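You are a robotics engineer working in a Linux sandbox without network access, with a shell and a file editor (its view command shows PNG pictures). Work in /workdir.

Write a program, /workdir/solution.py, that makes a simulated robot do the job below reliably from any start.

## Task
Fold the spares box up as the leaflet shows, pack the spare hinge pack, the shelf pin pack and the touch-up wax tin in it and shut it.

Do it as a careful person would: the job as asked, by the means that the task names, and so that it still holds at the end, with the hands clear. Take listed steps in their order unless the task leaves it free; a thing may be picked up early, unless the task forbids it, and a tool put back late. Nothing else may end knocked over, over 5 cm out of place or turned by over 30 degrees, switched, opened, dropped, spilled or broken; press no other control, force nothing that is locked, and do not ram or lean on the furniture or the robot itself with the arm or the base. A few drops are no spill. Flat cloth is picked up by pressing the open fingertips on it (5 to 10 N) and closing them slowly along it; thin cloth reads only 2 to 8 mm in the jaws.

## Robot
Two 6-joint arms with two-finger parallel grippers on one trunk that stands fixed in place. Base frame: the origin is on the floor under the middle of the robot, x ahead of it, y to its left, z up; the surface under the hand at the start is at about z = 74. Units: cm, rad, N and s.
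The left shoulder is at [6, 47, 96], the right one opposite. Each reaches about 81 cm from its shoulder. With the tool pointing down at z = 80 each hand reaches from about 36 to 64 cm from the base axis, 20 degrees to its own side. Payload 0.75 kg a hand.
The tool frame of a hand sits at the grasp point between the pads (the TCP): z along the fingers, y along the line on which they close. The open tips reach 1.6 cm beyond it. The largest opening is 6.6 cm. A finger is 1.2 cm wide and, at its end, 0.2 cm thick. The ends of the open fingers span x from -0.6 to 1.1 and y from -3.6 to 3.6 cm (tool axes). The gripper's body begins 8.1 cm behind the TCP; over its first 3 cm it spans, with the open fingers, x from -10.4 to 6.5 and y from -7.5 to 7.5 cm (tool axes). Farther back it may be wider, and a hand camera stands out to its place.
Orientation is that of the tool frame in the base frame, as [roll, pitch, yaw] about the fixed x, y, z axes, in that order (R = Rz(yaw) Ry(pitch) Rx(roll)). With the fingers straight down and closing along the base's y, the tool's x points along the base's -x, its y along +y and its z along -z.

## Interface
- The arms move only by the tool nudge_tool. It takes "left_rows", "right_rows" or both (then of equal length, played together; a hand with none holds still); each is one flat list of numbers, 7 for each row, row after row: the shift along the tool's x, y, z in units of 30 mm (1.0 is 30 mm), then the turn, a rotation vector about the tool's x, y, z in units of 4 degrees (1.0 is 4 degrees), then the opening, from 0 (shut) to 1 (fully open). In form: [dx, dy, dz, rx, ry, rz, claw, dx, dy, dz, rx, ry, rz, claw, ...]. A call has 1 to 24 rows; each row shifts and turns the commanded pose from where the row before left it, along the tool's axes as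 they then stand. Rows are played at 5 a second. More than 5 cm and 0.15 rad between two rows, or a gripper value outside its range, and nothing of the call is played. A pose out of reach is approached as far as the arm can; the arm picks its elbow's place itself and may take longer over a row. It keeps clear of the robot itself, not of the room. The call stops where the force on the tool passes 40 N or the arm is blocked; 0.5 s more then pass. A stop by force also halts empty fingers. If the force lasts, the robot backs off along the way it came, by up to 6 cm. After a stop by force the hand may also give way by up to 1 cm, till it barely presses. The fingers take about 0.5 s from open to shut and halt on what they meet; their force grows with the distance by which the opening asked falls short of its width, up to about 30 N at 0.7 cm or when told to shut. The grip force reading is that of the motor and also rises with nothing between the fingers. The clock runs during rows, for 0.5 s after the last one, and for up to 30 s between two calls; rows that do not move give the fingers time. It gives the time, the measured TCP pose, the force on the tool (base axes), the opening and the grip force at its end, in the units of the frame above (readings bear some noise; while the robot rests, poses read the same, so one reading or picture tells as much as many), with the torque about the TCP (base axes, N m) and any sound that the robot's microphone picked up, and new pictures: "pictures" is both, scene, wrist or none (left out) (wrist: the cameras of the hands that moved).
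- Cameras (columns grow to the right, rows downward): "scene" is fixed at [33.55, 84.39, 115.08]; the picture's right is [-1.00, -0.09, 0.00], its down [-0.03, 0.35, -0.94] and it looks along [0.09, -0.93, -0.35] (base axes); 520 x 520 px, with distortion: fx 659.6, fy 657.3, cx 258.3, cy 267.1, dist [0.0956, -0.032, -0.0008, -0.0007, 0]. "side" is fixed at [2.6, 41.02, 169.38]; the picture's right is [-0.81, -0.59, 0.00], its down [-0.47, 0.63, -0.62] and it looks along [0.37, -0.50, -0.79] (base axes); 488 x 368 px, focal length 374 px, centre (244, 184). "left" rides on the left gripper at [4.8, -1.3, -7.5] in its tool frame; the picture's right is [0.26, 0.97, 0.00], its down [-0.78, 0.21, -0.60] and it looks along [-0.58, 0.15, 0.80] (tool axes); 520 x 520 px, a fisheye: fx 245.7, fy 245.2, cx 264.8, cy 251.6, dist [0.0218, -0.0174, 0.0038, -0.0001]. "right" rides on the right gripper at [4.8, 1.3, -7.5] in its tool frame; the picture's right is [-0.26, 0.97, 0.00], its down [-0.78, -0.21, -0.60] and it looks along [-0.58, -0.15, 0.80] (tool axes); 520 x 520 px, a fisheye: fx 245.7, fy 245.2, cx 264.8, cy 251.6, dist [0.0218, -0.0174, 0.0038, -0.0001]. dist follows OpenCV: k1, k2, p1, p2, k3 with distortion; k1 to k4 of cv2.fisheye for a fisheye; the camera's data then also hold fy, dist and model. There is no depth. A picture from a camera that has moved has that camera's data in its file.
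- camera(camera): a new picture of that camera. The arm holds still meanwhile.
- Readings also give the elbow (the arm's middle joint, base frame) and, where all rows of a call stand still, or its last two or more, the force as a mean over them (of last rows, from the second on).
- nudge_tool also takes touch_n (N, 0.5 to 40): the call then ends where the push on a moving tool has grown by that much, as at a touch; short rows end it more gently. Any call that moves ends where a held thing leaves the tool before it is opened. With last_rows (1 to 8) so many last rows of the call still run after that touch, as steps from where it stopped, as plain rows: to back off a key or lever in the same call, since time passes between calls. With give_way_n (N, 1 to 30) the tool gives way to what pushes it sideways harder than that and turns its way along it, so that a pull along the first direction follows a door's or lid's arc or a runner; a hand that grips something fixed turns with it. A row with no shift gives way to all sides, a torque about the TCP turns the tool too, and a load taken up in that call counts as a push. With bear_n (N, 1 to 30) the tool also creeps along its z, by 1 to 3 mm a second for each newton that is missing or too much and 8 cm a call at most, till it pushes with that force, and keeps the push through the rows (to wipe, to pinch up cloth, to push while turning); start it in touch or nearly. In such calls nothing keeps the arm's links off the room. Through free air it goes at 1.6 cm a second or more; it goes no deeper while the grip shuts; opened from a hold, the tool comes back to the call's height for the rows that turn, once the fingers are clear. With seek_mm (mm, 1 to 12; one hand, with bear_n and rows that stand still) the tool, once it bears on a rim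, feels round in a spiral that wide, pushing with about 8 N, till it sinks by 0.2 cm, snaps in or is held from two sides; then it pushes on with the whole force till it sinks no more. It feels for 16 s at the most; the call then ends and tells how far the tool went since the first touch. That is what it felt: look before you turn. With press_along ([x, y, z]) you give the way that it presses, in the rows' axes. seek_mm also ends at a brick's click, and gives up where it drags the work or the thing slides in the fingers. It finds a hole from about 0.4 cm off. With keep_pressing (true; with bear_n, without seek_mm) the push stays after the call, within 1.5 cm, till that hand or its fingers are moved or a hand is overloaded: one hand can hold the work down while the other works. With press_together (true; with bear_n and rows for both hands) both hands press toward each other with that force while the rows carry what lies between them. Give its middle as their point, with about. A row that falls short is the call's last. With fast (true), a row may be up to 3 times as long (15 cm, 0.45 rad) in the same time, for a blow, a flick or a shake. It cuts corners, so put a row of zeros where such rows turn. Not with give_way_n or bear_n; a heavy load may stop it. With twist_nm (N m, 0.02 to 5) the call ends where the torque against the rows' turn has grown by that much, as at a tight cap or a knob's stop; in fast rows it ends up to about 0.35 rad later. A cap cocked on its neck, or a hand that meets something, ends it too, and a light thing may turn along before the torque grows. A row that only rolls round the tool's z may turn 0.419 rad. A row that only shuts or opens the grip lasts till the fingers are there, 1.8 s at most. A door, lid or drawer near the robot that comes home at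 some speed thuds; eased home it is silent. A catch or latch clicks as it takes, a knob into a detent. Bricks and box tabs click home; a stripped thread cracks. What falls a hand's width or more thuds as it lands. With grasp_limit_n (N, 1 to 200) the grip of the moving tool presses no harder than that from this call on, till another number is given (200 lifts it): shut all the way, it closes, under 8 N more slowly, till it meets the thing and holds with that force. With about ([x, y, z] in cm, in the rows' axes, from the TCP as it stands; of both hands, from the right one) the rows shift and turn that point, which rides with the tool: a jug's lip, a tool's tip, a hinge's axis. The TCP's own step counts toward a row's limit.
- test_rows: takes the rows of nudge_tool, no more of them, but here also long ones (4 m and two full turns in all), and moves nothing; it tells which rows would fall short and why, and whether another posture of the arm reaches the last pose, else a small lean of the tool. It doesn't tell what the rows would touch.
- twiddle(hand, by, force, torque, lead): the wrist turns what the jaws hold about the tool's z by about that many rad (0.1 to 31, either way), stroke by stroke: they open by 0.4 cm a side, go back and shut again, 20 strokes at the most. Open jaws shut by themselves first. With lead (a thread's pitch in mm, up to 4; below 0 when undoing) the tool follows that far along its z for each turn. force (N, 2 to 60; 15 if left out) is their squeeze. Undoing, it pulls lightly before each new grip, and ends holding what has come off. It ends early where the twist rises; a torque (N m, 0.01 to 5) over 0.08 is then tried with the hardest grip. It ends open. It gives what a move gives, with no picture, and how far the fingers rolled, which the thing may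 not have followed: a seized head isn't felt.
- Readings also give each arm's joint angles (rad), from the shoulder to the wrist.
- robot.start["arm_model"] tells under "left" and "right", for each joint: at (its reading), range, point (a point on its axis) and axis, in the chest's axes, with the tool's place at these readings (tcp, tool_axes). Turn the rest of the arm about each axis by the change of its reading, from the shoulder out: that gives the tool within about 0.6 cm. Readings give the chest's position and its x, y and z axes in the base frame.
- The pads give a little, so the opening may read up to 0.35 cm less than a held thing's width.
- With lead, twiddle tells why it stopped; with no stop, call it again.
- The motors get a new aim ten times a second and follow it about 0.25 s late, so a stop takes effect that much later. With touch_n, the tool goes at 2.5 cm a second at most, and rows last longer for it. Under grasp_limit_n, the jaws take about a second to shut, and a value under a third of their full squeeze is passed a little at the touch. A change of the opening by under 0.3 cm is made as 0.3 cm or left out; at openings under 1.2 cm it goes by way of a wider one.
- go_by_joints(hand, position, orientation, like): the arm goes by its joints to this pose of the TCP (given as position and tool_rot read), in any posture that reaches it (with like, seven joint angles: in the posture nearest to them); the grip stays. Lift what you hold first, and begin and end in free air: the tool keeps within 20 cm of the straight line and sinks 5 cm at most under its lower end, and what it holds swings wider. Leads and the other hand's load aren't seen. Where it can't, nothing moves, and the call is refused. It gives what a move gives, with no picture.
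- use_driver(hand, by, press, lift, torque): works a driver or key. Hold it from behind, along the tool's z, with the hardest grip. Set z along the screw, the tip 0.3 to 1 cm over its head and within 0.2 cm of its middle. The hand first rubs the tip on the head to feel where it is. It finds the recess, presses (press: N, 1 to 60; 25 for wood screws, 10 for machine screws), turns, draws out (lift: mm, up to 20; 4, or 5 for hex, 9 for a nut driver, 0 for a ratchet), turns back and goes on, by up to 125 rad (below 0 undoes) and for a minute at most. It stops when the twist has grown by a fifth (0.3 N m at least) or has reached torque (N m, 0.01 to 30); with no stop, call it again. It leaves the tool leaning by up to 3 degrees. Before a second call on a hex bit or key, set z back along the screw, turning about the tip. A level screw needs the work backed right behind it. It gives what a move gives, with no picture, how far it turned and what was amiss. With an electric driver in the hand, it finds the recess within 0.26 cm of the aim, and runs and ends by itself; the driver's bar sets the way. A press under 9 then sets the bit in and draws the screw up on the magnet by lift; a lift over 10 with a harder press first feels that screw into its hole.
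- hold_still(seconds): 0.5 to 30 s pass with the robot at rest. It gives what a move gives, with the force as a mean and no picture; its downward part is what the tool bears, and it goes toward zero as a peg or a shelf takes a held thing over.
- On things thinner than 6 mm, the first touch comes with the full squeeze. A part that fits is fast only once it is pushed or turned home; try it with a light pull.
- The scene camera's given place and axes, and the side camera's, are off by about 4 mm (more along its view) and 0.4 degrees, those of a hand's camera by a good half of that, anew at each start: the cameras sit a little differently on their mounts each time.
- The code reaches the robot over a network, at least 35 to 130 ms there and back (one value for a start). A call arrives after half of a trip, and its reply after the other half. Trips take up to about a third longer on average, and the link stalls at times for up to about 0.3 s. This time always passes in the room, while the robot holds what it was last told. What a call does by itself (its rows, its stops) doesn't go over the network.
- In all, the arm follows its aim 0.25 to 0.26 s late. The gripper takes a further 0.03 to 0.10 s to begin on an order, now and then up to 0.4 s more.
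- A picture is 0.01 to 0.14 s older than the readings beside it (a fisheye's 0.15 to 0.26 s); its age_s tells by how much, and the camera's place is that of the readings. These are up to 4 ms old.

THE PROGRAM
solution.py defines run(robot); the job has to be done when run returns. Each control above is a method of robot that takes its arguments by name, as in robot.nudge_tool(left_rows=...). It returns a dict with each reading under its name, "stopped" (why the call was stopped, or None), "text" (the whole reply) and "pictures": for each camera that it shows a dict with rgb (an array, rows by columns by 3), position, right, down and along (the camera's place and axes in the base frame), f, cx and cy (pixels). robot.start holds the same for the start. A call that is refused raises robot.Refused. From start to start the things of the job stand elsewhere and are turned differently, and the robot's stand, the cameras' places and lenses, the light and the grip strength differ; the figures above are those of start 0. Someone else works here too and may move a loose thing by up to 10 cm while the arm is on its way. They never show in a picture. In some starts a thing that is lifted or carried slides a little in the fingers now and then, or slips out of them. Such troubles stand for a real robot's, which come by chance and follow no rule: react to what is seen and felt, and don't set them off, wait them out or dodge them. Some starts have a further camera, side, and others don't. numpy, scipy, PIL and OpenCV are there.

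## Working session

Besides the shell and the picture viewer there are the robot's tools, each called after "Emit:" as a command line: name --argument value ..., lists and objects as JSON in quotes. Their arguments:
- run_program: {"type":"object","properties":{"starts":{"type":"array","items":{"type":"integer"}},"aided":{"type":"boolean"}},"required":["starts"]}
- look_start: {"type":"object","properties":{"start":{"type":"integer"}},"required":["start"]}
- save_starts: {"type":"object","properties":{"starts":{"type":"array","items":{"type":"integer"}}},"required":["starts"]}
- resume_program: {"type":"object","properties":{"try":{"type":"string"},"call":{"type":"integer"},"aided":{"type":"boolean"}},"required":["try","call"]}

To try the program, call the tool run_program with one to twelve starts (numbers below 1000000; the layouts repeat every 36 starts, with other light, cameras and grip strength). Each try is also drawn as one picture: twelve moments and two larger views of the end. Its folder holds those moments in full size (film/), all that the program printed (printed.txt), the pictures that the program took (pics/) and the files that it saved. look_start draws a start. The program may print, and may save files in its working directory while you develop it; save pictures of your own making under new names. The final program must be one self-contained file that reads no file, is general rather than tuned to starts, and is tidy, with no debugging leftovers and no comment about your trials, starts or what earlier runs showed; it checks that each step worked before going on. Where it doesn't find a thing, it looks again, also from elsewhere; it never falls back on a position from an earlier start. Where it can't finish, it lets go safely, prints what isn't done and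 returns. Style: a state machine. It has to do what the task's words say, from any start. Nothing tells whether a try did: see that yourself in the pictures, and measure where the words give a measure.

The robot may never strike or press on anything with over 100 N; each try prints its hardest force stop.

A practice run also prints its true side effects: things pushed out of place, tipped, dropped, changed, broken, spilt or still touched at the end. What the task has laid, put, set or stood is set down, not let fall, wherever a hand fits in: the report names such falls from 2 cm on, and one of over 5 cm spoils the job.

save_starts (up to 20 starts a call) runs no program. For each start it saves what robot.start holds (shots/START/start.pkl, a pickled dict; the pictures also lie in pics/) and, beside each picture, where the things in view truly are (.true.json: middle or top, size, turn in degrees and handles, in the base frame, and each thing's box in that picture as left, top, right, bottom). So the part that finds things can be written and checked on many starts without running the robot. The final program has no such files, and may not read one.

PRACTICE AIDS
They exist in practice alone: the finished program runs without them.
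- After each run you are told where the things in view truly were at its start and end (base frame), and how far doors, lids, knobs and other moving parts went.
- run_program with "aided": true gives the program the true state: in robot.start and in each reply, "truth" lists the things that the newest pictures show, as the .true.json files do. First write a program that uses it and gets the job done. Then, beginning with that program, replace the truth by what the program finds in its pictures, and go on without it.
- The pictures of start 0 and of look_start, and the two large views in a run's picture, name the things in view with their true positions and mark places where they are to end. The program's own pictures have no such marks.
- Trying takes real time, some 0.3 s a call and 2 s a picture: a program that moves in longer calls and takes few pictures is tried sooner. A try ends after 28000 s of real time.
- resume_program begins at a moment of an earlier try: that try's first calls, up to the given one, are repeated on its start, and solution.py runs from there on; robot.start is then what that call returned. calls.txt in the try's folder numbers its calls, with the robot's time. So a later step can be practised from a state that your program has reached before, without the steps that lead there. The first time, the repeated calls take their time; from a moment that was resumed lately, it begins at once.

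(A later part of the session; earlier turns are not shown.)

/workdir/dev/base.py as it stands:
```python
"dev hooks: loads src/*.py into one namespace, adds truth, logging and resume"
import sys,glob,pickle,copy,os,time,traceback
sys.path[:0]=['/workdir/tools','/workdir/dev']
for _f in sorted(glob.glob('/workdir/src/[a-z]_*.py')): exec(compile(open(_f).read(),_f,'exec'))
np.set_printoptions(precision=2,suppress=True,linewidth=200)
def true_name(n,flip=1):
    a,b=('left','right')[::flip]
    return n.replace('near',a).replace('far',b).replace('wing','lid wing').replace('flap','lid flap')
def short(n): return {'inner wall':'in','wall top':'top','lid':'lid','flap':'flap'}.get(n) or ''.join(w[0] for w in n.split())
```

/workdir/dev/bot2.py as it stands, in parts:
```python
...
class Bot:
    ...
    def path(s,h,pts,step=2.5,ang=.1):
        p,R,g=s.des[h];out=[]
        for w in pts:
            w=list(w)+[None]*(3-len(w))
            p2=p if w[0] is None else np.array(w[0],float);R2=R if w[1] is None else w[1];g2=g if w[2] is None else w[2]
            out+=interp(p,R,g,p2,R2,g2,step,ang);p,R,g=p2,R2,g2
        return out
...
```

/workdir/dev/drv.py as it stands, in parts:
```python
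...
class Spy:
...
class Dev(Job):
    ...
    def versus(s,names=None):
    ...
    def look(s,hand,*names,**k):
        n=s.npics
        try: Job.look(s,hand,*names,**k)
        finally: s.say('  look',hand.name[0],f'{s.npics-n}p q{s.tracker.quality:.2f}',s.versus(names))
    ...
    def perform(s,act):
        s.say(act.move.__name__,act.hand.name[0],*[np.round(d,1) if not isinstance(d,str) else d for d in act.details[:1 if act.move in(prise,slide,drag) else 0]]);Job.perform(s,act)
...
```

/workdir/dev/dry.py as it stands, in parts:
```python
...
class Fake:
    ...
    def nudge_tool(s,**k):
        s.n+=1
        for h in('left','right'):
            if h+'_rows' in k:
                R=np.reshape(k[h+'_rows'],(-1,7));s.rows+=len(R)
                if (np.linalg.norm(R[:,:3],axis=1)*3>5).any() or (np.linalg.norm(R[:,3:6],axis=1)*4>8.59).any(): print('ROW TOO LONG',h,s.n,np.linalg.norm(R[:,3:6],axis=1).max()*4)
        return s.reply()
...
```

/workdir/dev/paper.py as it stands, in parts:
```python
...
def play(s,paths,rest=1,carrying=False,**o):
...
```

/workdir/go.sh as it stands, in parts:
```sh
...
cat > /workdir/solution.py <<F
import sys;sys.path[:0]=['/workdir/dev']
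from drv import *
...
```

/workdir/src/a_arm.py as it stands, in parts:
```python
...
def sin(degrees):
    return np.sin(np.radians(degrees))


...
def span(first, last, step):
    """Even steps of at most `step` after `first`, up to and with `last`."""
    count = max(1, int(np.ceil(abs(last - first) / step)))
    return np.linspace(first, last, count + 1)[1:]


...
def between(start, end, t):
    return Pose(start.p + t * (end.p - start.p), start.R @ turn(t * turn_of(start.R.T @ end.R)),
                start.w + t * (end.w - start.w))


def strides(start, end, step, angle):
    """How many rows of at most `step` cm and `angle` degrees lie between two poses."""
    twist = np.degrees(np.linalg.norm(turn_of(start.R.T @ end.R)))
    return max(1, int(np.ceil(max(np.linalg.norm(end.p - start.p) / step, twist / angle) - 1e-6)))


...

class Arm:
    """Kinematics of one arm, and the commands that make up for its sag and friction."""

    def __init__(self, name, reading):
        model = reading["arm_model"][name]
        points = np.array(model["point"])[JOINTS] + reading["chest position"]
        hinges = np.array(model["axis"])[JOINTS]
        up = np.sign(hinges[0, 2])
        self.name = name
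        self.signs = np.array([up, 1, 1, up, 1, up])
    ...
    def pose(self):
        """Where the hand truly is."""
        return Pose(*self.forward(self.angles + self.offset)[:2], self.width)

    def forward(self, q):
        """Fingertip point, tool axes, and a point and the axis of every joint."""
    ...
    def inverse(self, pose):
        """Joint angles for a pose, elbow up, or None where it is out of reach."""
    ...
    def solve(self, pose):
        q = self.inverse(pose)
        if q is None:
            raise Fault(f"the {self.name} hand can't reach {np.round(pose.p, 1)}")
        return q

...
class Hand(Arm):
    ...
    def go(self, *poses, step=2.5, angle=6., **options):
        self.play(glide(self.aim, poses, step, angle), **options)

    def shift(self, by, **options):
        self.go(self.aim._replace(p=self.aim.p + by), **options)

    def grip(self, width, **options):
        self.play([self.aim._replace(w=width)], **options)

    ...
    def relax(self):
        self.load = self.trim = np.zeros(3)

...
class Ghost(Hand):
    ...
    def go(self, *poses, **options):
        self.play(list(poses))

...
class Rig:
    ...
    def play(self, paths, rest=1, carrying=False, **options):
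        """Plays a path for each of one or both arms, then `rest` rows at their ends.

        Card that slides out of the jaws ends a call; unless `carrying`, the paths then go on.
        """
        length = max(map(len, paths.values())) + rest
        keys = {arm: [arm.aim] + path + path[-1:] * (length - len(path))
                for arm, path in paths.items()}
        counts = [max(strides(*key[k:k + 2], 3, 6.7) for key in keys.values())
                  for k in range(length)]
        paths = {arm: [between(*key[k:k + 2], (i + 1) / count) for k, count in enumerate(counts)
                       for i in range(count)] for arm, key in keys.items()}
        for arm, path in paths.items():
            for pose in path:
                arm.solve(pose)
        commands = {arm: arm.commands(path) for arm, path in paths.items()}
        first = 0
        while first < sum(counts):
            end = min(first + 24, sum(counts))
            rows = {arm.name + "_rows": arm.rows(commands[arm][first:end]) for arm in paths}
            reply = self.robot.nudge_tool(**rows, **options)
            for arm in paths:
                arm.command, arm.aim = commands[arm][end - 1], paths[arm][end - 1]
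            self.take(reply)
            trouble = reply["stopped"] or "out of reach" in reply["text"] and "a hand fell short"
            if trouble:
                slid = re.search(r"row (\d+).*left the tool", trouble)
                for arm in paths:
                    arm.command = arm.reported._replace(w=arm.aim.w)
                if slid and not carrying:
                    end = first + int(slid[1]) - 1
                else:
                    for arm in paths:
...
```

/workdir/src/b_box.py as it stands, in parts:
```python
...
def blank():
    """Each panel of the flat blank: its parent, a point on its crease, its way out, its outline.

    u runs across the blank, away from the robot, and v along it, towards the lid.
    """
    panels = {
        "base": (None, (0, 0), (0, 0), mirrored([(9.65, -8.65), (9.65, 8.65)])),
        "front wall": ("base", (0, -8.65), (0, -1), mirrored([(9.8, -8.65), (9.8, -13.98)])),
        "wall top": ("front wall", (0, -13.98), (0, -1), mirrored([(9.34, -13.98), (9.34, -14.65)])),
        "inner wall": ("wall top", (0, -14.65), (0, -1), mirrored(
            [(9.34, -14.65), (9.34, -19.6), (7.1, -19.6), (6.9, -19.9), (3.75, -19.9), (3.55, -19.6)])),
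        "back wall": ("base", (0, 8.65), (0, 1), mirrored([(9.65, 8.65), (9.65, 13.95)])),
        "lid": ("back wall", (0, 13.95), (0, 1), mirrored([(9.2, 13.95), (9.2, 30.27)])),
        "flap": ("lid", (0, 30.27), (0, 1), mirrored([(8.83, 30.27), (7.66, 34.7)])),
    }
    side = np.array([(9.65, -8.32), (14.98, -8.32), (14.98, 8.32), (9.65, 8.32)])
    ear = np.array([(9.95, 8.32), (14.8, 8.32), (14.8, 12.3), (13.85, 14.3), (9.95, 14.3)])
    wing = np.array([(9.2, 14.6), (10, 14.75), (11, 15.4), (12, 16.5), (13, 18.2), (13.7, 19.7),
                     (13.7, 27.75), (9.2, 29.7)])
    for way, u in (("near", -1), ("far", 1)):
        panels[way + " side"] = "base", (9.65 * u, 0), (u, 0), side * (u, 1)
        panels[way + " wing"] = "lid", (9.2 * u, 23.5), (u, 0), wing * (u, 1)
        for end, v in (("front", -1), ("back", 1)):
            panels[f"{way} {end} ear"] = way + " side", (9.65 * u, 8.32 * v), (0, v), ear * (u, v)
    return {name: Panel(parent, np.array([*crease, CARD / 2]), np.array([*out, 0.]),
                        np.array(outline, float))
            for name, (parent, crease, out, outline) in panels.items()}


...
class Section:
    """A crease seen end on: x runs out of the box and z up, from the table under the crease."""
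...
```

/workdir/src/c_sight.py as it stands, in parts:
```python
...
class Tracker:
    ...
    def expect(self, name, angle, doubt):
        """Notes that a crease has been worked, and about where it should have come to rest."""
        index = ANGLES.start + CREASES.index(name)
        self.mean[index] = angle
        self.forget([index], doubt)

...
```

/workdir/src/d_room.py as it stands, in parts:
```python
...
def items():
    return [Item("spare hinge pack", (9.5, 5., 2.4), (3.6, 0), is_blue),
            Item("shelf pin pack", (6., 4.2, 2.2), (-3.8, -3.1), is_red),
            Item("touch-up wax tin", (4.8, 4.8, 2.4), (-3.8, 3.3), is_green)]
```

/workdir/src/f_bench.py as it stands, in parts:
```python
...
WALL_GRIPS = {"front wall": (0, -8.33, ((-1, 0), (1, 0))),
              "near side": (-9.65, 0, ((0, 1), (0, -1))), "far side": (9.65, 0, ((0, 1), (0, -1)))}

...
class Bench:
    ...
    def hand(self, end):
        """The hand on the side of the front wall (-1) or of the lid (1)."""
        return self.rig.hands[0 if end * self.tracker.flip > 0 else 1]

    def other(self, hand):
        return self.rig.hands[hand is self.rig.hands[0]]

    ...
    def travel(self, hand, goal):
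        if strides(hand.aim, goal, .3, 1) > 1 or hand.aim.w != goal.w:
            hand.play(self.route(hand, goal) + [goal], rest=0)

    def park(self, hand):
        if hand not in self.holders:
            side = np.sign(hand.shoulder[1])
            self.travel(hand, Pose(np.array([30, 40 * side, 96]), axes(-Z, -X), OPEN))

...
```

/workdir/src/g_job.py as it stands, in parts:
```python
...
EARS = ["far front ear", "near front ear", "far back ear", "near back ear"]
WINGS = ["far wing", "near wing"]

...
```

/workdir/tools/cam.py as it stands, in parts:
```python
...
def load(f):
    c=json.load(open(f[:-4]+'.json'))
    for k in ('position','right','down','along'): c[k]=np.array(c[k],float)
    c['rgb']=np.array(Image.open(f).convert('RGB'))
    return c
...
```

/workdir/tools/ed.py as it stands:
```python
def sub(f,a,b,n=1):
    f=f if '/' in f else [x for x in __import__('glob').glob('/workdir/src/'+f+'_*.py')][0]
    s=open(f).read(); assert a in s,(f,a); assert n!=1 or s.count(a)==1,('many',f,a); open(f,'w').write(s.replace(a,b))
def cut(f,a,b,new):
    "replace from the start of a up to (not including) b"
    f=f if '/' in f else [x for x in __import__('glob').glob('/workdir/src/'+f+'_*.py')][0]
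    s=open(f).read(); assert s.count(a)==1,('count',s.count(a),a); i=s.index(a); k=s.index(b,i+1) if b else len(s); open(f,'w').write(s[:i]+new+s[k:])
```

```bash
cd /workdir; ls runs | sed -n 15,30p | tr '\n' ' '; for r in 018 019 020 021 022 023 024 025 026; do head -c 500 runs/${r}*/printed.txt | head -3 | cut -c1-330; echo; done; grep -n "def sag" -B2 -A32 old/src5/a_arm.py | head -60
```

```text
015_start32 016_start32 017_start32 018_start32 019_start32 020_start32 021_start32 022_start35 023_start35 024_start35 025_start35 026_start35 027_start35 028_start35 029_start35 030_start35 resumed at 16 42.1 42.1
[15.02 -0.2   8.96  0.05] 6.07
4 3.7 7.4 [14.77  0.25  9.15  0.14]|8 7.6 6.7 [14.69  0.64  9.1   0.17]|12 11.6 6.3 [14.66  0.99  9.11  0.18]|16 16.0 6.4 [14.51  1.34  9.05  0.15]|20 20.3 5.4 [14.41  1.79  9.06  0.23]|25 25.8 4.9 [14.16  2.23  9.03  0.21]|30 6.5 0.1 [13.68  2.56  8.98  0.21]|#25   rs=6 | box [34.3, -5.7, 74.1] -3.0 0

resumed at 10 31.7 31.7
edge -0.0 6.6 0.0 [-1.11  0.55  5.46 -0.14] | press -0.0 6.6 0.0 [-1.17  0.2   5.43 -0.07] | ramp 5.3 6.34 10.0 [-1.26  0.19  5.08  0.41] | roll 5.7 0.73 0.0 [-0.69  0.4  -0.21  0.94] | open 5.7 6.34 0.0 [-0.97  0.1   3.11  4.96] | back 5.7 6.51 0.1 [-0.6   0.16  5.91  0.2 ] | near 5.7 6.49 0.0 [-0.66  0.17  5.83  0.19] | shut 5

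resumed at 27 75.8 75.8
33.4
#30   rs=33 | box [32.3, -5.6, 74.2] -3.0 0

right [  1.34  -6.83  18.36  32.59 -49.86  62.83] 0.06181404111408888 4
left [-10.35 -15.24  20.7    5.55 -34.93 -31.88] 0.05833401585351559 4
#22   | 34.8 -5.7 -2 

right [ -1.96 -23.26  34.6   48.97 -58.5   60.84] 0.07254082329275581 4
left [-12.97 -14.03  28.15 -25.73 -71.61  50.93] 0.06716106938836733 4
#22   | 37.0 -6.8 -10 

#32   | 37.4 -6.5 -10 
[-3 6.40 0N d=0.86 z=0.39 -0][2 6.32 10N d=1.00 z=0.23 5][8 6.29 10N d=1.01 z=0.31 12][16 5.29 0N d=0.80 z=0.30 4]
#45  rs=4 | 36.9 -6.3 -10 

right dz 0.24
left dz -0.15
lid flap 0 [-3 6.05 0N 0][47 4.02 0N 0]0 [-3 6.13 0N 0][47 3.81 0N 0]0 [-3 6.05 0N -0][47 3.97 0N 0]0 [-3 6.16 0N 0][47 3.70 0N 0]#82  | 35.8 -6.4 -10 

lid flap 0 [2 5.16 5N 4][32 0.41 0N 1]0 [2 5.16 4N 4][31 1.59 0N 1]1 [2 5.21 5N 5][31 2.48 0N 4]4 [2 5.32 8N 8][52 4.16 8N 58]25 #84 flap=25 | 37.1 -7.4 -10 
right lid wing 1 [2 6.10 8N 6][31 2.48 0N 9]9 [2 6.32 8N 15][49 1.51 0N 21]16 #106 flap=25 rw=16 | 36.5 -7.5 -6 
left lid wing 1 [2 5.56 9N 6][32 4.81 8N 41]13 #119 flap=25 lw=13 rw=16 | 36.9 -7.8 -7 

RESUME MISMATCH 312.5 312.4
right side  32d=1.4 plan 1.1[0.32 1N 130] 69d=4.0 plan 1.8[1.16 7N 141] 79#196 rs=79 in=28 flap=25 lw=13 rw=16? | 36.3 -5.5 -12 
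right side  79Traceback (most recent call last):

162-        return q
163-
164:    def sag(self, q, force):
165-        """How far the joints give under the arm's weight and a force that the hand exerts."""
166-        tip, R, points, hinges = self.forward(q)
167-        elbow, wrist = points[2], points[3]
168-        weights = ((1, .8, self.shoulder + .7 * (elbow - self.shoulder)),
169-                   (2, .32, elbow + (wrist - elbow) / 3),
170-                   (3, .41, wrist + (elbow - wrist) / 6),
171-                   (4, .12, wrist + 5 * R[:, 2]),
172-                   (5, .7, tip - 14.1 * R[:, 2] - R[:, 0]))
173-        moment = np.cross(tip - points, -force)
174-        for last, mass, centre in weights:
175-            moment[:last + 1] += np.cross(centre - points[:last + 1], -9.81 * mass * Z)
176-        return SOFTNESS * (moment * hinges).sum(1) / 100
177-
178-    def commands(self, path):
179-        """For each pose of the path, the command that brings the hand there."""
180-        angles = [self.solve(pose._replace(p=pose.p + self.trim)) for pose in path]
181-        result = []
182-        for k, (pose, q) in enumerate(zip(path, angles)):
183-            self.heading = np.clip(self.heading + (q - self.meant) / .002, -1, 1)
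184-            self.meant = q
185-            force = self.borne + (self.load - self.borne) * min(1, (k + 1) / 3)
186-            asked = q - self.offset - self.sag(q, force) + STICTION * self.heading
187-            tip, R = self.forward(asked)[:2]
188-            result.append(Pose(tip - self.stand, R, pose.w))
189-        self.borne = self.load
190-        return result
191-
192-    def rows(self, commands):
193-        """The commands as the flat list that nudge_tool takes."""
194-        numbers, last = [], self.command
195-        for pose in commands:
196-            shift = (pose.p - TIP * pose.R[:, 2]) - (last.p - TIP * last.R[:, 2])
```

```bash
cd /workdir; cat >> dev/drv.py <<'E'
def resume(robot,run,call,cls=Dev):
    spy=Spy(robot);j=cls.__new__(cls);f=glob.glob(f'/workdir/runs/{run}*/snap_{call:04d}_*.pkl')[0];j.__dict__.update(pickle.load(open(f,'rb')));j.rig.robot=spy;j.state=getattr(j,j.state);spy.n=call
    base.JOB=j;return j
def tru(name):
    j=base.JOB;t=j.rig.robot.T.get(true_name(name,j.box.flip));return t['now'] if t else np.nan
def force(hand):
    return np.array([e for e in base.JOB.rig.robot.log if hand.name+'_force' in e['r']][-1]['r'][hand.name+'_force'])
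E
cat > solution.py <<'E'
import sys;sys.path[:0]=['/workdir/dev']
from drv import *
def prise2(box,hand,name,camera,along,press,squeeze,step):
    real=not isinstance(hand,Ghost)
    def show(tag):
        if real:
            p=hand.pose;o=p.p+cut.out*p.w/2-cut.origin;r=np.degrees(np.arcsin(p.R[:,2]@cut.out))
            print(f'{tag}[{hand.width:.2f} {hand.squeeze:.0f}N a{tru(name):.1f} x{o@cut.out-edge:.2f} z{o[2]:.2f} r{r:.1f} F{force(hand)[2]:.0f}]',end='')
    cut, rest = Section(box, name, camera, along), box[name]
    edge = cut.length * cos(rest) + CARD / 2 * sin(rest)
    above = cut.hand(cut.at(1.5, 8), 0, OPEN)
    hand.go(above)
    hand.go(*(cut.hand(cut.at(edge + .7, z), -6, OPEN, 1) for z in (8, 1.2)), step=1.2, rest=0)
    hand.go(cut.hand(cut.at(edge + .7, 0), -6, OPEN, 1), step=.4, rest=0)
    hand.load=-6*Z-4*cut.out
    hand.go(cut.hand(cut.at(edge - .4, 0), -6, OPEN, 1), step=.25, rest=2);show('')
    x=(hand.pose.p-cut.origin)@cut.out if real else 0
    pivot=cut.at(x-OPEN/2,.2)
    hand.load=-press*Z
    hand.play([cut.hand(pivot,-2.4,OPEN,-1)]*5,rest=0);show('')
    hand.play([cut.hand(pivot,a,OPEN-.1,-1)._replace(w=w) for a,w in((-2.4,6.2),(-2.4,6.2),(-2,5.8),(-1.5,5.8),(0,5.4),(2,5.4))],rest=0,grasp_limit_n=squeeze);show('')
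    w=hand.width;top=34
    hand.play([cut.hand(pivot,a,w,-1)._replace(w=0) for a in span(2,top,step)],rest=0);show('')
    if hand.width>edge-1:
        hand.play([cut.hand(pivot, angle, w, -1)._replace(w=hand.width - .6) for angle in span(top, 8, 6)], rest=0)
        hand.relax()
        hand.play([hand.aim] * 2 + [hand.aim._replace(w=OPEN)] * 2,rest=0)
    hand.relax();hand.shift(1.5*Z,step=.5,rest=0)
    hand.go(above, step=1.5, rest=0)
def run(robot):
    j=resume(robot,'054_start35',77);j.quiet=True
    for name,end,cam,along,P in (('far side',-1,(0,-1),4,(34,10,4)),('near side',-1,(0,-1),4,(34,15,4)),('inner wall',-1,(-1,0),0,(34,10,6.5)),('far wing',1,(0,1),0,(34,15,6.5)),('near wing',1,(0,1),0,(28,10,4)),('flap',1,(-1,0),0,(34,15,4))):
        print(name,P,end=' ')
        try:
            j.perform(Act(prise2,j.hand(end),name,cam,along,*P));j.tracker.expect(name,8,8);j.look(j.hand(end),name);print(j.versus([name]))
        except Fault as e: print(e);j.hand(end).shift(3*Z);j.hand(end).grip(OPEN);j.hand(end).shift(6*Z)
E
```

```text
(no output)
```

Emit:
resume_program --try "054_start35" --call 77 --aided true

```text
start 35: the program ran to its end; ended at 330 s after 92 calls; force stops 0; side effects: none; picture: runs/056_start35/film.png
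truly, at the start (base frame, cm): spares box middle [37.0, -6.8, 74.1], turned -10.0 degrees; spare hinge pack middle [43.9, -41.1, 75.2], turned -14.0 degrees; spares box inside top [37.1, -6.7, 74.3], turned -10.0 degrees; shelf pin pack middle [34.0, -39.6, 75.1], turned -86.0 degrees; touch-up wax tin middle [58.3, 32.4, 75.2], turned 144.0 degrees; spares box back wall middle [39.1, 4.3, 74.1], turned to -0.0 degrees (shut 90.0, open 0.0); spares box left back ear middle [27.0, 6.5, 74.1], turned to 0.0 degrees (shut 90.0, open 0.0); spares box left side middle [24.9, -4.6, 74.1], turned to 0.0 degrees (shut 90.0, open 0.0); spares box lid middle [41.0, 14.9, 74.1], turned to 0.0 degrees (shut 90.0, open 0.0); spares box left lid wing middle [30.0, 17.3, 74.1], turned to 0.0 degrees (shut 90.0, open 0.0); spares box right back ear middle [51.2, 2.0, 74.1], turned to 0.0 degrees (shut 90.0, open 0.0); spares box right side middle [49.1, -9.0, 74.1], turned to 0.0 degrees (shut 90.0, open 0.0); spares box right lid wing middle [52.2, 13.2, 74.1], turned to 0.0 degrees (shut 90.0, open 0.0); spares box front wall middle [35.0, -18.0, 74.1], turned to -0.0 degrees (shut 90.0, open 0.0); spares box left front ear middle [22.9, -15.7, 74.1], turned to -0.0 degrees (shut 90.0, open 0.0); spares box inner wall middle [33.9, -23.8, 74.1], turned to -0.0 degrees (shut 90.0, open 0.0)
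truly, at the end (base frame, cm): spares box middle [35.9, -5.7, 74.2], turned -8.0 degrees; spare hinge pack middle [43.9, -41.1, 75.2], turned -14.0 degrees; spares box inside top [36.0, -5.5, 74.3], turned -8.0 degrees; shelf pin pack middle [34.0, -39.6, 75.1], turned -86.0 degrees; touch-up wax tin middle [58.3, 32.4, 75.2], turned 144.0 degrees; spares box left back ear middle [25.4, 7.2, 74.2], turned to 0.0 degrees (shut 90.0, open 0.0); spares box back wall middle [37.6, 5.5, 74.2], turned to -0.0 degrees (shut 90.0, open 0.0); spares box left lid wing middle [28.0, 18.1, 74.2], turned to 0.1 degrees (shut 90.0, open 0.0); spares box left side middle [23.7, -3.9, 74.2], turned to 0.1 degrees (shut 90.0, open 0.0); spares box lid middle [39.1, 16.2, 74.1], turned to 0.0 degrees (shut 90.0, open 0.0); spares box right back ear middle [49.7, 3.6, 74.5], turned to 0.0 degrees (shut 90.0, open 0.0); spares box right lid wing middle [50.3, 14.9, 74.2], turned to 0.2 degrees (shut 90.0, open 0.0); spares box lid flap middle [40.6, 26.4, 74.2], turned to 0.1 degrees (shut 90.0, open 0.0); spares box right side middle [48.1, -7.5, 74.5], turned to 7.4 degrees (shut 90.0, open 0.0); spares box left front ear middle [22.1, -15.1, 74.2], turned to 0.1 degrees (shut 90.0, open 0.0); spares box front wall middle [34.3, -16.9, 74.2], turned to -0.0 degrees (shut 90.0, open 0.0)
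truly, parts that move: spares box back wall turns from 90 (shut) to 0 (open) degrees: -0 at the start, -0.1 to -0 on the way, -0 at the end; spares box left back ear turns from 90 (shut) to 0 (open) degrees: 0 at the start, 0 to 0 on the way, 0 at the end; spares box left side turns from 90 (shut) to 0 (open) degrees: 0 at the start, 0 to 0.1 on the way, 0.1 at the end; spares box lid turns from 90 (shut) to 0 (open) degrees: 0 at the start, 0 to 0.1 on the way, 0 at the end; spares box left lid wing turns from 90 (shut) to 0 (open) degrees: 0 at the start, -0.1 to 0.1 on the way, 0.1 at the end; spares box right back ear turns from 90 (shut) to 0 (open) degrees: 0 at the start, 0 to 0 on the way, 0 at the end; spares box right side turns from 90 (shut) to 0 (open) degrees: 0 at the start, 0 to 7.4 on the way, 7.4 at the end; spares box right lid wing turns from 90 (shut) to 0 (open) degrees: 0 at the start, 0 to 6.3 on the way, 0.2 at the end
far side (34, 10, 4) [6.59 0N a-0.0 x-0.41 z0.36 r-6.1 F-5][6.59 0N a0.0 x-0.43 z0.12 r-2.3 F9][6.51 8N a5.3 x-0.52 z0.36 r1.9 F10][3.97 0N a7.3 x-3.00 z1.54 r32.9 F4]fs=7/7 @37.8,-6.8,-11 e1.1,0.1,-0
near side (34, 15, 4) a hand fell short
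inner wall (34, 10, 6.5) [6.59 0N a-0.0 x0.53 z0.29 r-4.9 F18][6.59 0N a-0.0 x0.51 z0.14 r-2.2 F22][5.99 10N a2.2 x0.01 z0.37 r1.6 F22][5.75 10N a26.1 x-0.79 z1.94 r33.5 F28]in=9/10 @37.8,-6.6,-11 e1.0,-0.1,-0
far wing (34, 15, 6.5) [6.59 0N a-0.0 x-0.49 z0.37 r-6.3 F-7][6.59 0N a0.0 x-0.61 z0.13 r-2.3 F8][5.72 6N a6.3 x-1.18 z0.34 r1.5 F6][0.92 0N a0.2 x-5.24 z0.84 r32.4 F-1]fw=1/0 @37.2,-6.3,-9 e0.9,0.0,-0
near wing (28, 10, 4) [6.59 0N a0.1 x-0.97 z0.81 r-6.9 F3][6.59 0N a-0.1 x-1.07 z0.43 r-2.8 F15][5.37 0N a0.1 x-1.27 z0.38 r2.1 F13][0.43 0N a0.1 x-5.38 z1.02 r33.0 F3]nw=3/0 @37.2,-6.1,-9 e1.0,-0.0,0
flap (34, 15, 4) [6.56 0N a-0.0 x-1.07 z0.78 r-7.0 F3][6.56 0N a-0.2 x-1.01 z0.51 r-2.7 F20][5.29 0N a0.1 x-1.12 z0.31 r1.5 F16][0.00 15N a0.1 x-6.01 z0.51 r32.6 F3]flap=1/0 @36.9,-5.7,-8 e1.0,0.0,-0
```

```bash
cd /workdir; cat >> dev/drv.py <<'E'
_take=Rig.take
def take(s,reply):
    _take(s,reply)
    if hasattr(s.robot,'log'): s.robot.log[-1]['arms']={h.name:dict(aim=h.aim,pose=h.pose,command=h.command,reported=h.reported,load=h.load,trim=h.trim,q=h.angles,offset=h.offset,stand=h.stand,heading=h.heading,meant=h.meant) for h in s.hands}
Rig.take=take
E
cat > solution.py <<'E'
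import sys;sys.path[:0]=['/workdir/dev']
from drv import *
def run(robot):
    j=resume(robot,'054_start35',77);j.quiet=True
    for end,u,v in((-1,10,-4),(-1,0,-17),(1,-10,23),(1,10,22),(1,0,31)):
        h=j.hand(end);j.park(j.other(h));at=lambda z:j.box.hand(u,v,z,(0,end))
        j.travel(h,at(6));h.go(at(1.5),rest=0);h.go(at(1),step=.3,rest=2)
        print(h.name,u,v,'free',h.pose.p-h.aim.p,force(h))
        h.go(at(CARD),step=.3,rest=0)
        for F in(0,10,20,30,40,50):
            try:h.load=-F*Z;h.play([h.aim]*3,rest=2)
            except Fault as e:print(str(e)[:40]);break
            print('  ',F,h.pose.p-h.aim.p,'%.2f'%(h.command.p-h.reported.p)[2],force(h))
        h.relax();h.go(at(6))
    pickle.dump(j.rig.robot.log,open('log.pkl','wb'))
E
```

```text
(no output)
```

Emit:
resume_program --try "054_start35" --call 77 --aided true

```text
start 35: the program crashed; ended at 195 s after 11 calls; force stops 0; side effects: spares box right side is still touched; picture: runs/057_start35/film.png
truly, at the start (base frame, cm): spares box middle [37.0, -6.8, 74.1], turned -10.0 degrees; spare hinge pack middle [43.9, -41.1, 75.2], turned -14.0 degrees; spares box inside top [37.1, -6.7, 74.3], turned -10.0 degrees; shelf pin pack middle [34.0, -39.6, 75.1], turned -86.0 degrees; touch-up wax tin middle [58.3, 32.4, 75.2], turned 144.0 degrees; spares box back wall middle [39.1, 4.3, 74.1], turned to -0.0 degrees (shut 90.0, open 0.0); spares box left back ear middle [27.0, 6.5, 74.1], turned to 0.0 degrees (shut 90.0, open 0.0); spares box left side middle [24.9, -4.6, 74.1], turned to 0.0 degrees (shut 90.0, open 0.0); spares box lid middle [41.0, 14.9, 74.1], turned to 0.0 degrees (shut 90.0, open 0.0); spares box left lid wing middle [30.0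, 17.3, 74.1], turned to 0.0 degrees (shut 90.0, open 0.0); spares box right back ear middle [51.2, 2.0, 74.1], turned to 0.0 degrees (shut 90.0, open 0.0); spares box right side middle [49.1, -9.0, 74.1], turned to 0.0 degrees (shut 90.0, open 0.0); spares box right lid wing middle [52.2, 13.2, 74.1], turned to 0.0 degrees (shut 90.0, open 0.0); spares box front wall middle [35.0, -18.0, 74.1], turned to -0.0 degrees (shut 90.0, open 0.0); spares box left front ear middle [22.9, -15.7, 74.1], turned to -0.0 degrees (shut 90.0, open 0.0); spares box inner wall middle [33.9, -23.8, 74.1], turned to -0.0 degrees (shut 90.0, open 0.0)
truly, at the end (base frame, cm): spares box middle [37.0, -6.9, 74.2], turned -10.0 degrees; spare hinge pack middle [43.9, -41.1, 75.2], turned -14.0 degrees; spares box inside top [37.0, -6.7, 74.3], turned -10.0 degrees; shelf pin pack middle [34.0, -39.6, 75.1], turned -86.0 degrees; touch-up wax tin middle [58.3, 32.4, 75.2], turned 144.0 degrees; spares box right side middle [49.1, -9.1, 74.1], turned to 0.0 degrees (shut 90.0, open 0.0); spares box right front ear middle [47.1, -20.2, 74.1], turned to 0.1 degrees (shut 90.0, open 0.0); spares box front wall middle [35.0, -18.0, 74.2], turned to 0.0 degrees (shut 90.0, open 0.0); spares box wall top middle [34.4, -20.9, 74.2], turned to 0.2 degrees (shut 90.0, open 0.0); spares box right back ear middle [51.1, 2.0, 74.1], turned to 0.0 degrees (shut 90.0, open 0.0); spares box inner wall middle [33.9, -23.8, 74.2], turned to -0.0 degrees (shut 90.0, open 0.0); spares box back wall middle [39.1, 4.3, 74.2], turned to 0.0 degrees (shut 90.0, open 0.0); spares box left side middle [24.9, -4.6, 74.2], turned to 0.0 degrees (shut 90.0, open 0.0); spares box left front ear middle [22.9, -15.7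, 74.2], turned to 0.1 degrees (shut 90.0, open 0.0); box leaflet middle [71.2, -10.4, 87.3], turned -90.0 degrees; spares box right lid wing middle [52.2, 13.2, 74.2], turned to 0.0 degrees (shut 90.0, open 0.0)
truly, parts that move: spares box back wall turns from 90 (shut) to 0 (open) degrees: -0 at the start, -0 to -0 on the way, 0 at the end; spares box left back ear turns from 90 (shut) to 0 (open) degrees: 0 at the start, 0 to 0 on the way, -0 at the end; spares box left side turns from 90 (shut) to 0 (open) degrees: 0 at the start, 0 to 0 on the way, 0 at the end; spares box lid turns from 90 (shut) to 0 (open) degrees: 0 at the start, 0 to 0 on the way, 0 at the end; spares box left lid wing turns from 90 (shut) to 0 (open) degrees: 0 at the start, 0 to 0 on the way, 0 at the end; spares box right back ear turns from 90 (shut) to 0 (open) degrees: 0 at the start, 0 to 0 on the way, 0 at the end; spares box right side turns from 90 (shut) to 0 (open) degrees: 0 at the start, 0 to 0 on the way, 0 at the end; spares box right lid wing turns from 90 (shut) to 0 (open) degrees: 0 at the start, 0 to 0 on the way, 0 at the end
right 10 -4 free [ 0.16 -0.01  0.4 ] [-8.  -6.4  3.4]
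   0 [0.2  0.02 0.48] -0.26 [-6.1 -3.3  3.4]
   10 [ 0.17 -0.05 -0.06] -0.53 [0.9 2.1 5.9]
   20 [ 0.2  -0.02  0.05] -1.29 [-0.9  0.1 11.3]
   30 [ 0.12 -0.04 -0.  ] -2.04 [ 1.6  0.5 16.7]
   40 [ 0.12 -0.04 -0.  ] -2.78 [ 0.4 -0.2 21.2]
   50 [0.18 0.01 0.05] -3.51 [-1.1 -1.1 27.1]
Traceback (most recent call last):
  File "solution.py", line 14, in run
    h.relax();h.go(at(6))
              ~~~~^^^^^^^
  File "/workdir/src/a_arm.py", line 231, in go
    self.play(glide(self.aim, poses, step, angle), **options)
    ~~~~~~~~~^^^^^^^^^^^^^^^^^^^^^^^^^^^^^^^^^^^^^^^^^^^^^^^^
  File "/workdir/src/a_arm.py", line 228, in play
    self.rig.play({self: path}, **options)
    ~~~~~~~~~~~~~^^^^^^^^^^^^^^^^^^^^^^^^^
  File "/workdir/src/a_arm.py", line 315, in play
    reply = self.robot.nudge_tool(**rows, **options)
  File "/workdir/dev/drv.py", line 12, in call
    r=f(**kw);s.n+=1;s.note(r);s.time=r.get('time_s',s.time)
Refused: row 1 steps farther than a row can; nothing moved
```

```bash
cd /workdir; PYTHONPATH=tools python3 - <<'E'
from ed import *
sub('a','''class Arm:
    """Kinematics''','''def subdivide(tracks, step, angle):
    """Tracks of poses that are played together, less their first pose, in rows no longer than this."""
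    legs = list(zip(*(zip(track, track[1:]) for track in tracks)))
    counts = [max(strides(*leg, step, angle) for leg in together) for together in legs]
    return [[between(*together[k], (i + 1) / count) for together, count in zip(legs, counts)
             for i in range(count)] for k in range(len(tracks))]


class Arm:
    """Kinematics''')
cut('a','''        length = max(map(len, paths.values())) + rest
''','''            self.take(reply)
''','''        arms, length = list(paths), max(map(len, paths.values())) + rest
        aims = subdivide([[arm.aim] + path + path[-1:] * (length - len(path))
                          for arm, path in paths.items()], 3, 6.7)
        for arm, path in zip(arms, aims):
            for pose in path:
                arm.solve(pose)
        tracks = subdivide([[arm.command] + arm.commands(path) for arm, path in zip(arms, aims)]
                           + [[arm.aim] + path for arm, path in zip(arms, aims)], 4.6, 8.3)
        commands, aims = dict(zip(arms, tracks)), dict(zip(arms, tracks[len(arms):]))
        first = 0
        while first < len(tracks[0]):
            end = min(first + 24, len(tracks[0]))
            rows = {arm.name + "_rows": arm.rows(commands[arm][first:end]) for arm in arms}
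            reply = self.robot.nudge_tool(**rows, **options)
            for arm in arms:
                arm.command, arm.aim = commands[arm][end - 1], aims[arm][end - 1]
''')
E
sed -n '/def play(self, paths/,$p' src/a_arm.py | tail -18
cat > solution.py <<'E'
import sys;sys.path[:0]=['/workdir/dev']
from drv import *
def run(robot):
  j=resume(robot,'054_start35',77);j.quiet=True
  try:
    for end,u,v,lean in((-1,10,-4,0),(-1,0,-17,0),(-1,-8,-4,0),(-1,0,14,25),(1,-10,23,0),(1,10,22,0),(1,0,31,0),(1,0,0,30)):
        h=j.hand(end);j.park(j.other(h));at=lambda z:j.box.hand(u,v,z+.6*sin(lean),(0,-end if lean else end),lean)
        j.travel(h,at(6))
        for d in (X,-X,Y,-Y,Z,-Z):
            h.shift(d*1.5,step=.5,rest=2)
        h.go(at(1.5),rest=0);h.go(at(1),step=.3,rest=2)
        print(h.name,u,v,'free',h.pose.p-h.aim.p,force(h),end=' ')
        h.go(at(CARD),step=.3,rest=0)
        for F in(0,15,30,45,30,15,0):
            try:h.load=-F*Z;h.play([h.aim]*3,rest=2)
            except Fault as e:print(str(e)[:40]);break
            print('%.0f'%force(h)[2],end=' ')
        print();h.relax();h.go(at(6))
  finally:pickle.dump(j.rig.robot.log,open('log.pkl','wb'))
E
```

```text
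            rows = {arm.name + "_rows": arm.rows(commands[arm][first:end]) for arm in arms}
            reply = self.robot.nudge_tool(**rows, **options)
            for arm in arms:
                arm.command, arm.aim = commands[arm][end - 1], aims[arm][end - 1]
            self.take(reply)
            trouble = reply["stopped"] or "out of reach" in reply["text"] and "a hand fell short"
            if trouble:
                slid = re.search(r"row (\d+).*left the tool", trouble)
                for arm in paths:
                    arm.command = arm.reported._replace(w=arm.aim.w)
                if slid and not carrying:
                    end = first + int(slid[1]) - 1
                else:
                    for arm in paths:
                        arm.aim = arm.pose._replace(w=arm.aim.w)
                        arm.load = arm.borne = arm.trim = np.zeros(3)
                    raise Fault(trouble)
            first = end
```

Emit:
resume_program --try "054_start35" --call 77 --aided true

```text
start 35: the program ran to its end; ended at 438 s after 148 calls; force stops 0; side effects: none; picture: runs/058_start35/film.png
truly, at the start (base frame, cm): spares box middle [37.0, -6.8, 74.1], turned -10.0 degrees; spare hinge pack middle [43.9, -41.1, 75.2], turned -14.0 degrees; spares box inside top [37.1, -6.7, 74.3], turned -10.0 degrees; shelf pin pack middle [34.0, -39.6, 75.1], turned -86.0 degrees; touch-up wax tin middle [58.3, 32.4, 75.2], turned 144.0 degrees; spares box back wall middle [39.1, 4.3, 74.1], turned to -0.0 degrees (shut 90.0, open 0.0); spares box left back ear middle [27.0, 6.5, 74.1], turned to 0.0 degrees (shut 90.0, open 0.0); spares box left side middle [24.9, -4.6, 74.1], turned to 0.0 degrees (shut 90.0, open 0.0);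 spares box lid middle [41.0, 14.9, 74.1], turned to 0.0 degrees (shut 90.0, open 0.0); spares box left lid wing middle [30.0, 17.3, 74.1], turned to 0.0 degrees (shut 90.0, open 0.0); spares box right back ear middle [51.2, 2.0, 74.1], turned to 0.0 degrees (shut 90.0, open 0.0); spares box right side middle [49.1, -9.0, 74.1], turned to 0.0 degrees (shut 90.0, open 0.0); spares box right lid wing middle [52.2, 13.2, 74.1], turned to 0.0 degrees (shut 90.0, open 0.0); spares box front wall middle [35.0, -18.0, 74.1], turned to -0.0 degrees (shut 90.0, open 0.0); spares box left front ear middle [22.9, -15.7, 74.1], turned to -0.0 degrees (shut 90.0, open 0.0); spares box inner wall middle [33.9, -23.8, 74.1], turned to -0.0 degrees (shut 90.0, open 0.0)
truly, at the end (base frame, cm): spares box middle [37.0, -7.0, 74.1], turned -10.0 degrees; spare hinge pack middle [43.9, -41.1, 75.2], turned -14.0 degrees; spares box inside top [37.0, -6.8, 74.3], turned -10.0 degrees; shelf pin pack middle [34.0, -39.6, 75.1], turned -86.0 degrees; touch-up wax tin middle [58.3, 32.4, 75.2], turned 144.0 degrees; spares box back wall middle [39.0, 4.2, 74.1], turned to 0.0 degrees (shut 90.0, open 0.0); spares box right side middle [49.1, -9.2, 74.2], turned to 0.0 degrees (shut 90.0, open 0.0); spares box front wall middle [34.9, -18.1, 74.2], turned to 0.0 degrees (shut 90.0, open 0.0); spares box left side middle [24.8, -4.8, 74.2], turned to 0.0 degrees (shut 90.0, open 0.0); spares box wall top middle [34.4, -21.1, 74.2], turned to -0.0 degrees (shut 90.0, open 0.0); spares box right back ear middle [51.1, 1.9, 74.2], turned to 0.0 degrees (shut 90.0, open 0.0); spares box left back ear middle [26.9, 6.3, 74.2], turned to 0.0 degrees (shut 90.0, open 0.0); spares box right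 front ear middle [47.0, -20.3, 74.2], turned to 0.0 degrees (shut 90.0, open 0.0); spares box left front ear middle [22.8, -15.8, 74.2], turned to 0.0 degrees (shut 90.0, open 0.0); spares box inner wall middle [33.9, -23.9, 74.2], turned to 0.0 degrees (shut 90.0, open 0.0); spares box lid middle [40.9, 14.8, 74.1], turned to -0.0 degrees (shut 90.0, open 0.0)
truly, parts that move: spares box back wall turns from 90 (shut) to 0 (open) degrees: -0 at the start, -0.1 to -0 on the way, 0 at the end; spares box left back ear turns from 90 (shut) to 0 (open) degrees: 0 at the start, 0 to 0 on the way, 0 at the end; spares box left side turns from 90 (shut) to 0 (open) degrees: 0 at the start, 0 to 0 on the way, 0 at the end; spares box lid turns from 90 (shut) to 0 (open) degrees: 0 at the start, 0 to 0.6 on the way, -0 at the end; spares box left lid wing turns from 90 (shut) to 0 (open) degrees: 0 at the start, 0 to 0.1 on the way, 0.1 at the end; spares box right back ear turns from 90 (shut) to 0 (open) degrees: 0 at the start, 0 to 0 on the way, 0 at the end; spares box right side turns from 90 (shut) to 0 (open) degrees: 0 at the start, 0 to 0 on the way, 0 at the end; spares box right lid wing turns from 90 (shut) to 0 (open) degrees: 0 at the start, 0 to 0.1 on the way, 0.1 at the end
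right 10 -4 free [0.42 0.11 0.51] [0.3 0.9 3.1] 4 10 17 27 18 11 1 
right 0 -17 free [0.3  0.12 0.3 ] [-0.7 -0.7  4.8] 4 10 18 25 17 10 2 
right -8 -4 free [0.51 0.04 0.21] [0.6 0.8 3.5] 4 13 19 27 17 10 1 
right 0 14 free [0.22 0.01 0.47] [ -7.1 -10.3   3.7] 3 7 14 24 16 8 -1 
left -10 23 free [ 0.21 -0.51  0.56] [ 1.1 -0.9  4.3] 5 6 14 22 12 4 -2 
left 10 22 free [ 0.24 -0.61  1.04] [-1.4  1.3  3.8] 4 7 15 25 17 8 -1 
left 0 31 free [ 0.15 -0.6   0.6 ] [-2.4  0.3  4.8] 4 7 16 27 18 7 1 
left 0 0 free [ 0.35 -0.58  1.1 ] [-8.9 12.3  3.7] 4 3 11 20 12 5 -3
```

```bash
cd /workdir; cat > /tmp/id.py <<'E'
import sys;sys.path[:0]=['/workdir/dev']
from drv import *
L=pickle.load(open('/workdir/runs/058_start35/log.pkl','rb'))
S=pickle.load(open(glob.glob('/workdir/runs/054_start35/snap*')[0],'rb'))
arms={h.name:h for h in S['rig'].hands}
for a in arms.values(): print(a.name,a.offset*1000,a.stand)
def nominal(a):
    b=copy.copy(a);b.offset=np.zeros(6);b.stand=np.zeros(3);return b
last={}
for i,e in enumerate(L):
    for n,d in e.get('arms',{}).items():
        a=nominal(arms[n]);qc=a.inverse(d['command'])
        if n in last and np.allclose(last[n],qc):continue
        last[n]=qc
        if (n=='right' and i<20) or (n=='left' and 90<i<112):
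            fk=a.forward(d['q'])
            print(i,n[0],'q-qc',np.round((d['q']-qc)*1000),'sag',np.round(a.sag(d['q'],d['load'])*1000),'h',np.round(d['heading'],1),'err',d['pose'].p-d['aim'].p,'fk',fk[0]-d['reported'].p,int(d['load'][2]))
E
python3 /tmp/id.py
```

```text
left [  4.21  -2.37  -1.08 -23.29 -49.44  64.24] [-0.12  0.07 -0.05]
right [-16.05  -1.42  -0.31  49.77 -40.59  51.69] [ 0.12 -0.07 -0.01]
0 r q-qc [ 3. -6. 11. -6. -7.  3.] sag [ 0. 18. 11. -0.  0. -0.] h [-1.  1. -1. -1.  1. -1.] err [0.44 0.24 0.73] fk [ 0.03 -0.    0.  ] 0
1 r q-qc [ 4. -5.  9. -6. -3. -0.] sag [ 0. 18. 11. -0.  0. -0.] h [-1.  1. -1. -1.  1. -1.] err [0.39 0.23 0.76] fk [-0.02 -0.05 -0.07] 0
2 r q-qc [-1. 26. -7. -6.  3.  0.] sag [ 0. 18. 11. -0.  0. -0.] h [ 1. -1.  1. -1. -1.  1.] err [0.38 0.18 0.57] fk [ 0.03 -0.02 -0.01] 0
3 r q-qc [-1. -3.  3. -6.  4. -2.] sag [ 0. 18. 11. -0.  0. -0.] h [ 1.  1. -1. -1.  1.  1.] err [0.41 0.22 0.8 ] fk [ 0.02  0.01 -0.02] 0
4 r q-qc [ 3. 28. -7. -6.  1.  5.] sag [ 0. 18. 11. -0.  0. -0.] h [-1. -1.  1. -1. -1. -1.] err [0.39 0.19 0.47] fk [ 0.07 -0.02 -0.04] 0
5 r q-qc [ 2. 29.  1. -2.  2. -2.] sag [ 0. 18. 11. -0.  0. -0.] h [-1. -1. -1. -1.  1. -1.] err [0.41 0.24 0.63] fk [-0.01  0.06  0.03] 0
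6 r q-qc [ 2. -6. -4. -2.  6. -2.] sag [ 0. 18. 11. -0.  0. -0.] h [-1.  1.  1. -1. -1. -1.] err [0.29 0.14 0.7 ] fk [-0.03  0.05 -0.  ] 0
7 r q-qc [ 2. -8. -3. -2.  3.  1.] sag [ 0. 18. 10. -0.  0. -0.] h [-1.  1.  1. -1. -1. -1.] err [0.37 0.21 0.76] fk [0.   0.09 0.03] 0
8 r q-qc [ 0. -3. -4. -2.  1.  1.] sag [ 0. 18. 10. -0.  0. -0.] h [-1.  1.  1. -1. -1. -1.] err [0.42 0.11 0.51] fk [0.07 0.03 0.04] 0
9 r q-qc [ 0. -4. -4. -2.  2.  1.] sag [ 0. 18. 10. -0.  0. -0.] h [-1.  1.  1. -1. -1. -1.] err [0.43 0.12 0.59] fk [ 0.07  0.04 -0.  ] 0
11 r q-qc [  0. -11. -14.  -4.   4.   1.] sag [ 0.  2. -2. -1.  1. -0.] h [-1.  1.  1. -1. -1. -1.] err [ 0.22 -0.11  0.05] fk [ 0.03 -0.02  0.03] -15
12 r q-qc [  0. -27. -26.  -4.   4.   1.] sag [  0. -14. -13.  -2.   2.  -0.] h [-1.  1.  1. -1. -1. -1.] err [ 0.22 -0.11  0.05] fk [ 0.02 -0.01  0.02] -30
13 r q-qc [  0. -43. -36.  -4.   4.   1.] sag [  0. -30. -25.  -4.   4.  -0.] h [-1.  1.  1. -1. -1. -1.] err [ 0.16 -0.15 -0.  ] fk [-0.03 -0.03 -0.04] -45
14 r q-qc [  0. -25. -26.  -4.   4.   1.] sag [  0. -14. -13.  -2.   2.  -0.] h [-1.  1.  1. -1. -1. -1.] err [ 0.18 -0.13 -0.06] fk [-0.01 -0.04 -0.08] -30
15 r q-qc [  0.  -9. -16.  -4.   7.   1.] sag [ 0.  2. -2. -1.  1. -0.] h [-1.  1.  1. -1. -1. -1.] err [ 0.19 -0.13 -0.  ] fk [ 0.01 -0.04 -0.02] -15
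16 r q-qc [ 2.  8. -7. -4.  9.  0.] sag [ 0. 18. 10. -0.  0. -0.] h [-1.  1.  1. -1. -1. -1.] err [ 0.15 -0.02  0.02] fk [-0.05 -0.   -0.01] 0
17 r q-qc [ 2. 31.  0. -4. -1.  0.] sag [ 0. 18. 11. -0.  0. -0.] h [-1. -1. -1. -1.  1. -1.] err [0.52 0.28 0.56] fk [-0.01  0.01 -0.01] 0
18 r q-qc [  6.  21. -11.  -6.   4.   8.] sag [ 0. 12.  8. -0.  0. -0.] h [-1. -1.  1. -1. -1. -1.] err [0.4  0.32 0.42] fk [ 0.   -0.03 -0.04] 0
19 r q-qc [ 2. -3.  3. -2. -2. -5.] sag [ 0. 12.  8. -0.  0. -0.] h [-1.  1. -1. -1.  1. -1.] err [0.48 0.3  0.36] fk [-0.03 -0.03 -0.04] 0
91 l q-qc [-0. -0. -1. -1.  0. -2.] sag [ 0. 13.  7.  0.  0. -0.] h [-1.  1.  1. -1. -1. -1.] err [-0.08 -0.14 -0.01] fk [ 0.03  0.09 -0.  ] 0
92 l q-qc [-2. 16.  0. -4.  1.  1.] sag [ 0. 13.  9.  0.  0. -0.] h [-1. -1. -1. -1.  1. -1.] err [ 0.29 -0.76  0.81] fk [ 0.06 -0.02  0.02] 0
93 l q-qc [ -1.   1. -11.  -6.   8.   0.] sag [ 0. 19. 11.  0.  0. -0.] h [ 1.  1. -1. -1.  1.  1.] err [ 0.46 -0.48  1.08] fk [ 0.   -0.04  0.  ] 0
94 l q-qc [ -3.   7. -22.  -6.  16.  -1.] sag [ 0. 19. 11.  0.  0. -0.] h [ 1.  1. -1. -1.  1.  1.] err [ 0.37 -0.57  1.11] fk [-0.03  0.01 -0.03] 0
95 l q-qc [  0.  36. -30.  -6.  21.   8.] sag [ 0. 19. 11.  0.  0. -0.] h [-1. -1.  1. -1. -1. -1.] err [ 0.21 -0.51  0.76] fk [0.03 0.05 0.04] 0
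96 l q-qc [ -4.  33. -25.  -6.  16.  -5.] sag [ 0. 19. 11.  0.  0. -0.] h [ 1. -1.  1. -1. -1.  1.] err [ 0.25 -0.55  0.77] fk [0.03 0.   0.03] 0
97 l q-qc [ 0. -4.  0. -6.  3.  6.] sag [ 0. 19. 11.  0.  0. -0.] h [-1.  1. -1. -1.  1. -1.] err [ 0.26 -0.54  1.04] fk [-0.04  0.   -0.05] 0
98 l q-qc [-2. 26.  6. -6. -4.  5.] sag [ 0. 19. 11.  0.  0. -0.] h [-1. -1. -1. -1.  1. -1.] err [ 0.15 -0.61  0.81] fk [ 0.   -0.01 -0.  ] 0
99 l q-qc [-2. -9. -9. -6.  6.  3.] sag [ 0. 19. 11.  0.  0. -0.] h [-1.  1.  1. -1. -1. -1.] err [ 0.15 -0.6   1.12] fk [0.02 0.01 0.03] 0
100 l q-qc [ -2.  -1. -21.  -4.  14.   3.] sag [ 0. 19. 11.  0.  0. -0.] h [-1.  1.  1. -1. -1. -1.] err [ 0.29 -0.65  1.05] fk [ 0.03  0.04 -0.03] 0
101 l q-qc [ -2.  -2. -20.  -4.  16.   3.] sag [ 0. 19. 11.  0.  0. -0.] h [-1.  1.  1. -1. -1. -1.] err [ 0.24 -0.61  1.04] fk [-0.01  0.07 -0.03] 0
102 l q-qc [ -2.  -2. -20.  -4.  13.   3.] sag [ 0. 19. 11.  0.  0. -0.] h [-1.  1.  1. -1. -1. -1.] err [ 0.32 -0.68  1.07] fk [0.06 0.02 0.03] 0
104 l q-qc [ -2. -10. -14.  -4.   3.   1.] sag [ 0.  2. -2.  1.  1. -0.] h [-1.  1.  1. -1. -1. -1.] err [-0.13 -0.34  0.01] fk [ 0.03  0.02 -0.  ] -15
105 l q-qc [ -2. -29. -25.  -6.   3.   3.] sag [  0. -15. -14.   1.   3.  -0.] h [-1.  1.  1. -1. -1. -1.] err [-0.17 -0.36  0.07] fk [-0.01 -0.02  0.04] -30
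106 l q-qc [  0. -47. -37.  -6.   3.   3.] sag [  0. -31. -26.   1.   4.  -0.] h [-1.  1.  1. -1. -1. -1.] err [-0.11 -0.26  0.07] fk [0.05 0.05 0.04] -45
107 l q-qc [ -2. -25. -30.  -6.   6.   3.] sag [  0. -15. -14.   1.   3.  -0.] h [-1.  1.  1. -1. -1. -1.] err [-0.17 -0.36 -0.02] fk [-0.01 -0.02 -0.04] -30
108 l q-qc [ -2.  -5. -24.  -8.  13.   3.] sag [ 0.  2. -2.  1.  1. -0.] h [-1.  1.  1. -1. -1. -1.] err [-0.19 -0.4   0.01] fk [-0.02 -0.03 -0.01] -15
109 l q-qc [ -2.  12. -13.  -8.  11.   3.] sag [ 0. 19. 11.  0.  0. -0.] h [-1.  1.  1. -1. -1. -1.] err [-0.11 -0.46  0.06] fk [-0.01 -0.02  0.03] 0
110 l q-qc [-2. 21. 12. -8. -6.  5.] sag [ 0. 19. 11.  0.  0. -0.] h [-1. -1. -1. -1.  1. -1.] err [ 0.09 -0.61  0.86] fk [ 0.02  0.04 -0.05] 0
111 l q-qc [-2. 19. -7. -8.  0. -1.] sag [ 0. 14.  9.  0.  0. -0.] h [ 1. -1.  1. -1. -1.  1.] err [ 0.31 -0.45  0.6 ] fk [-0.01  0.01 -0.03] 0
```

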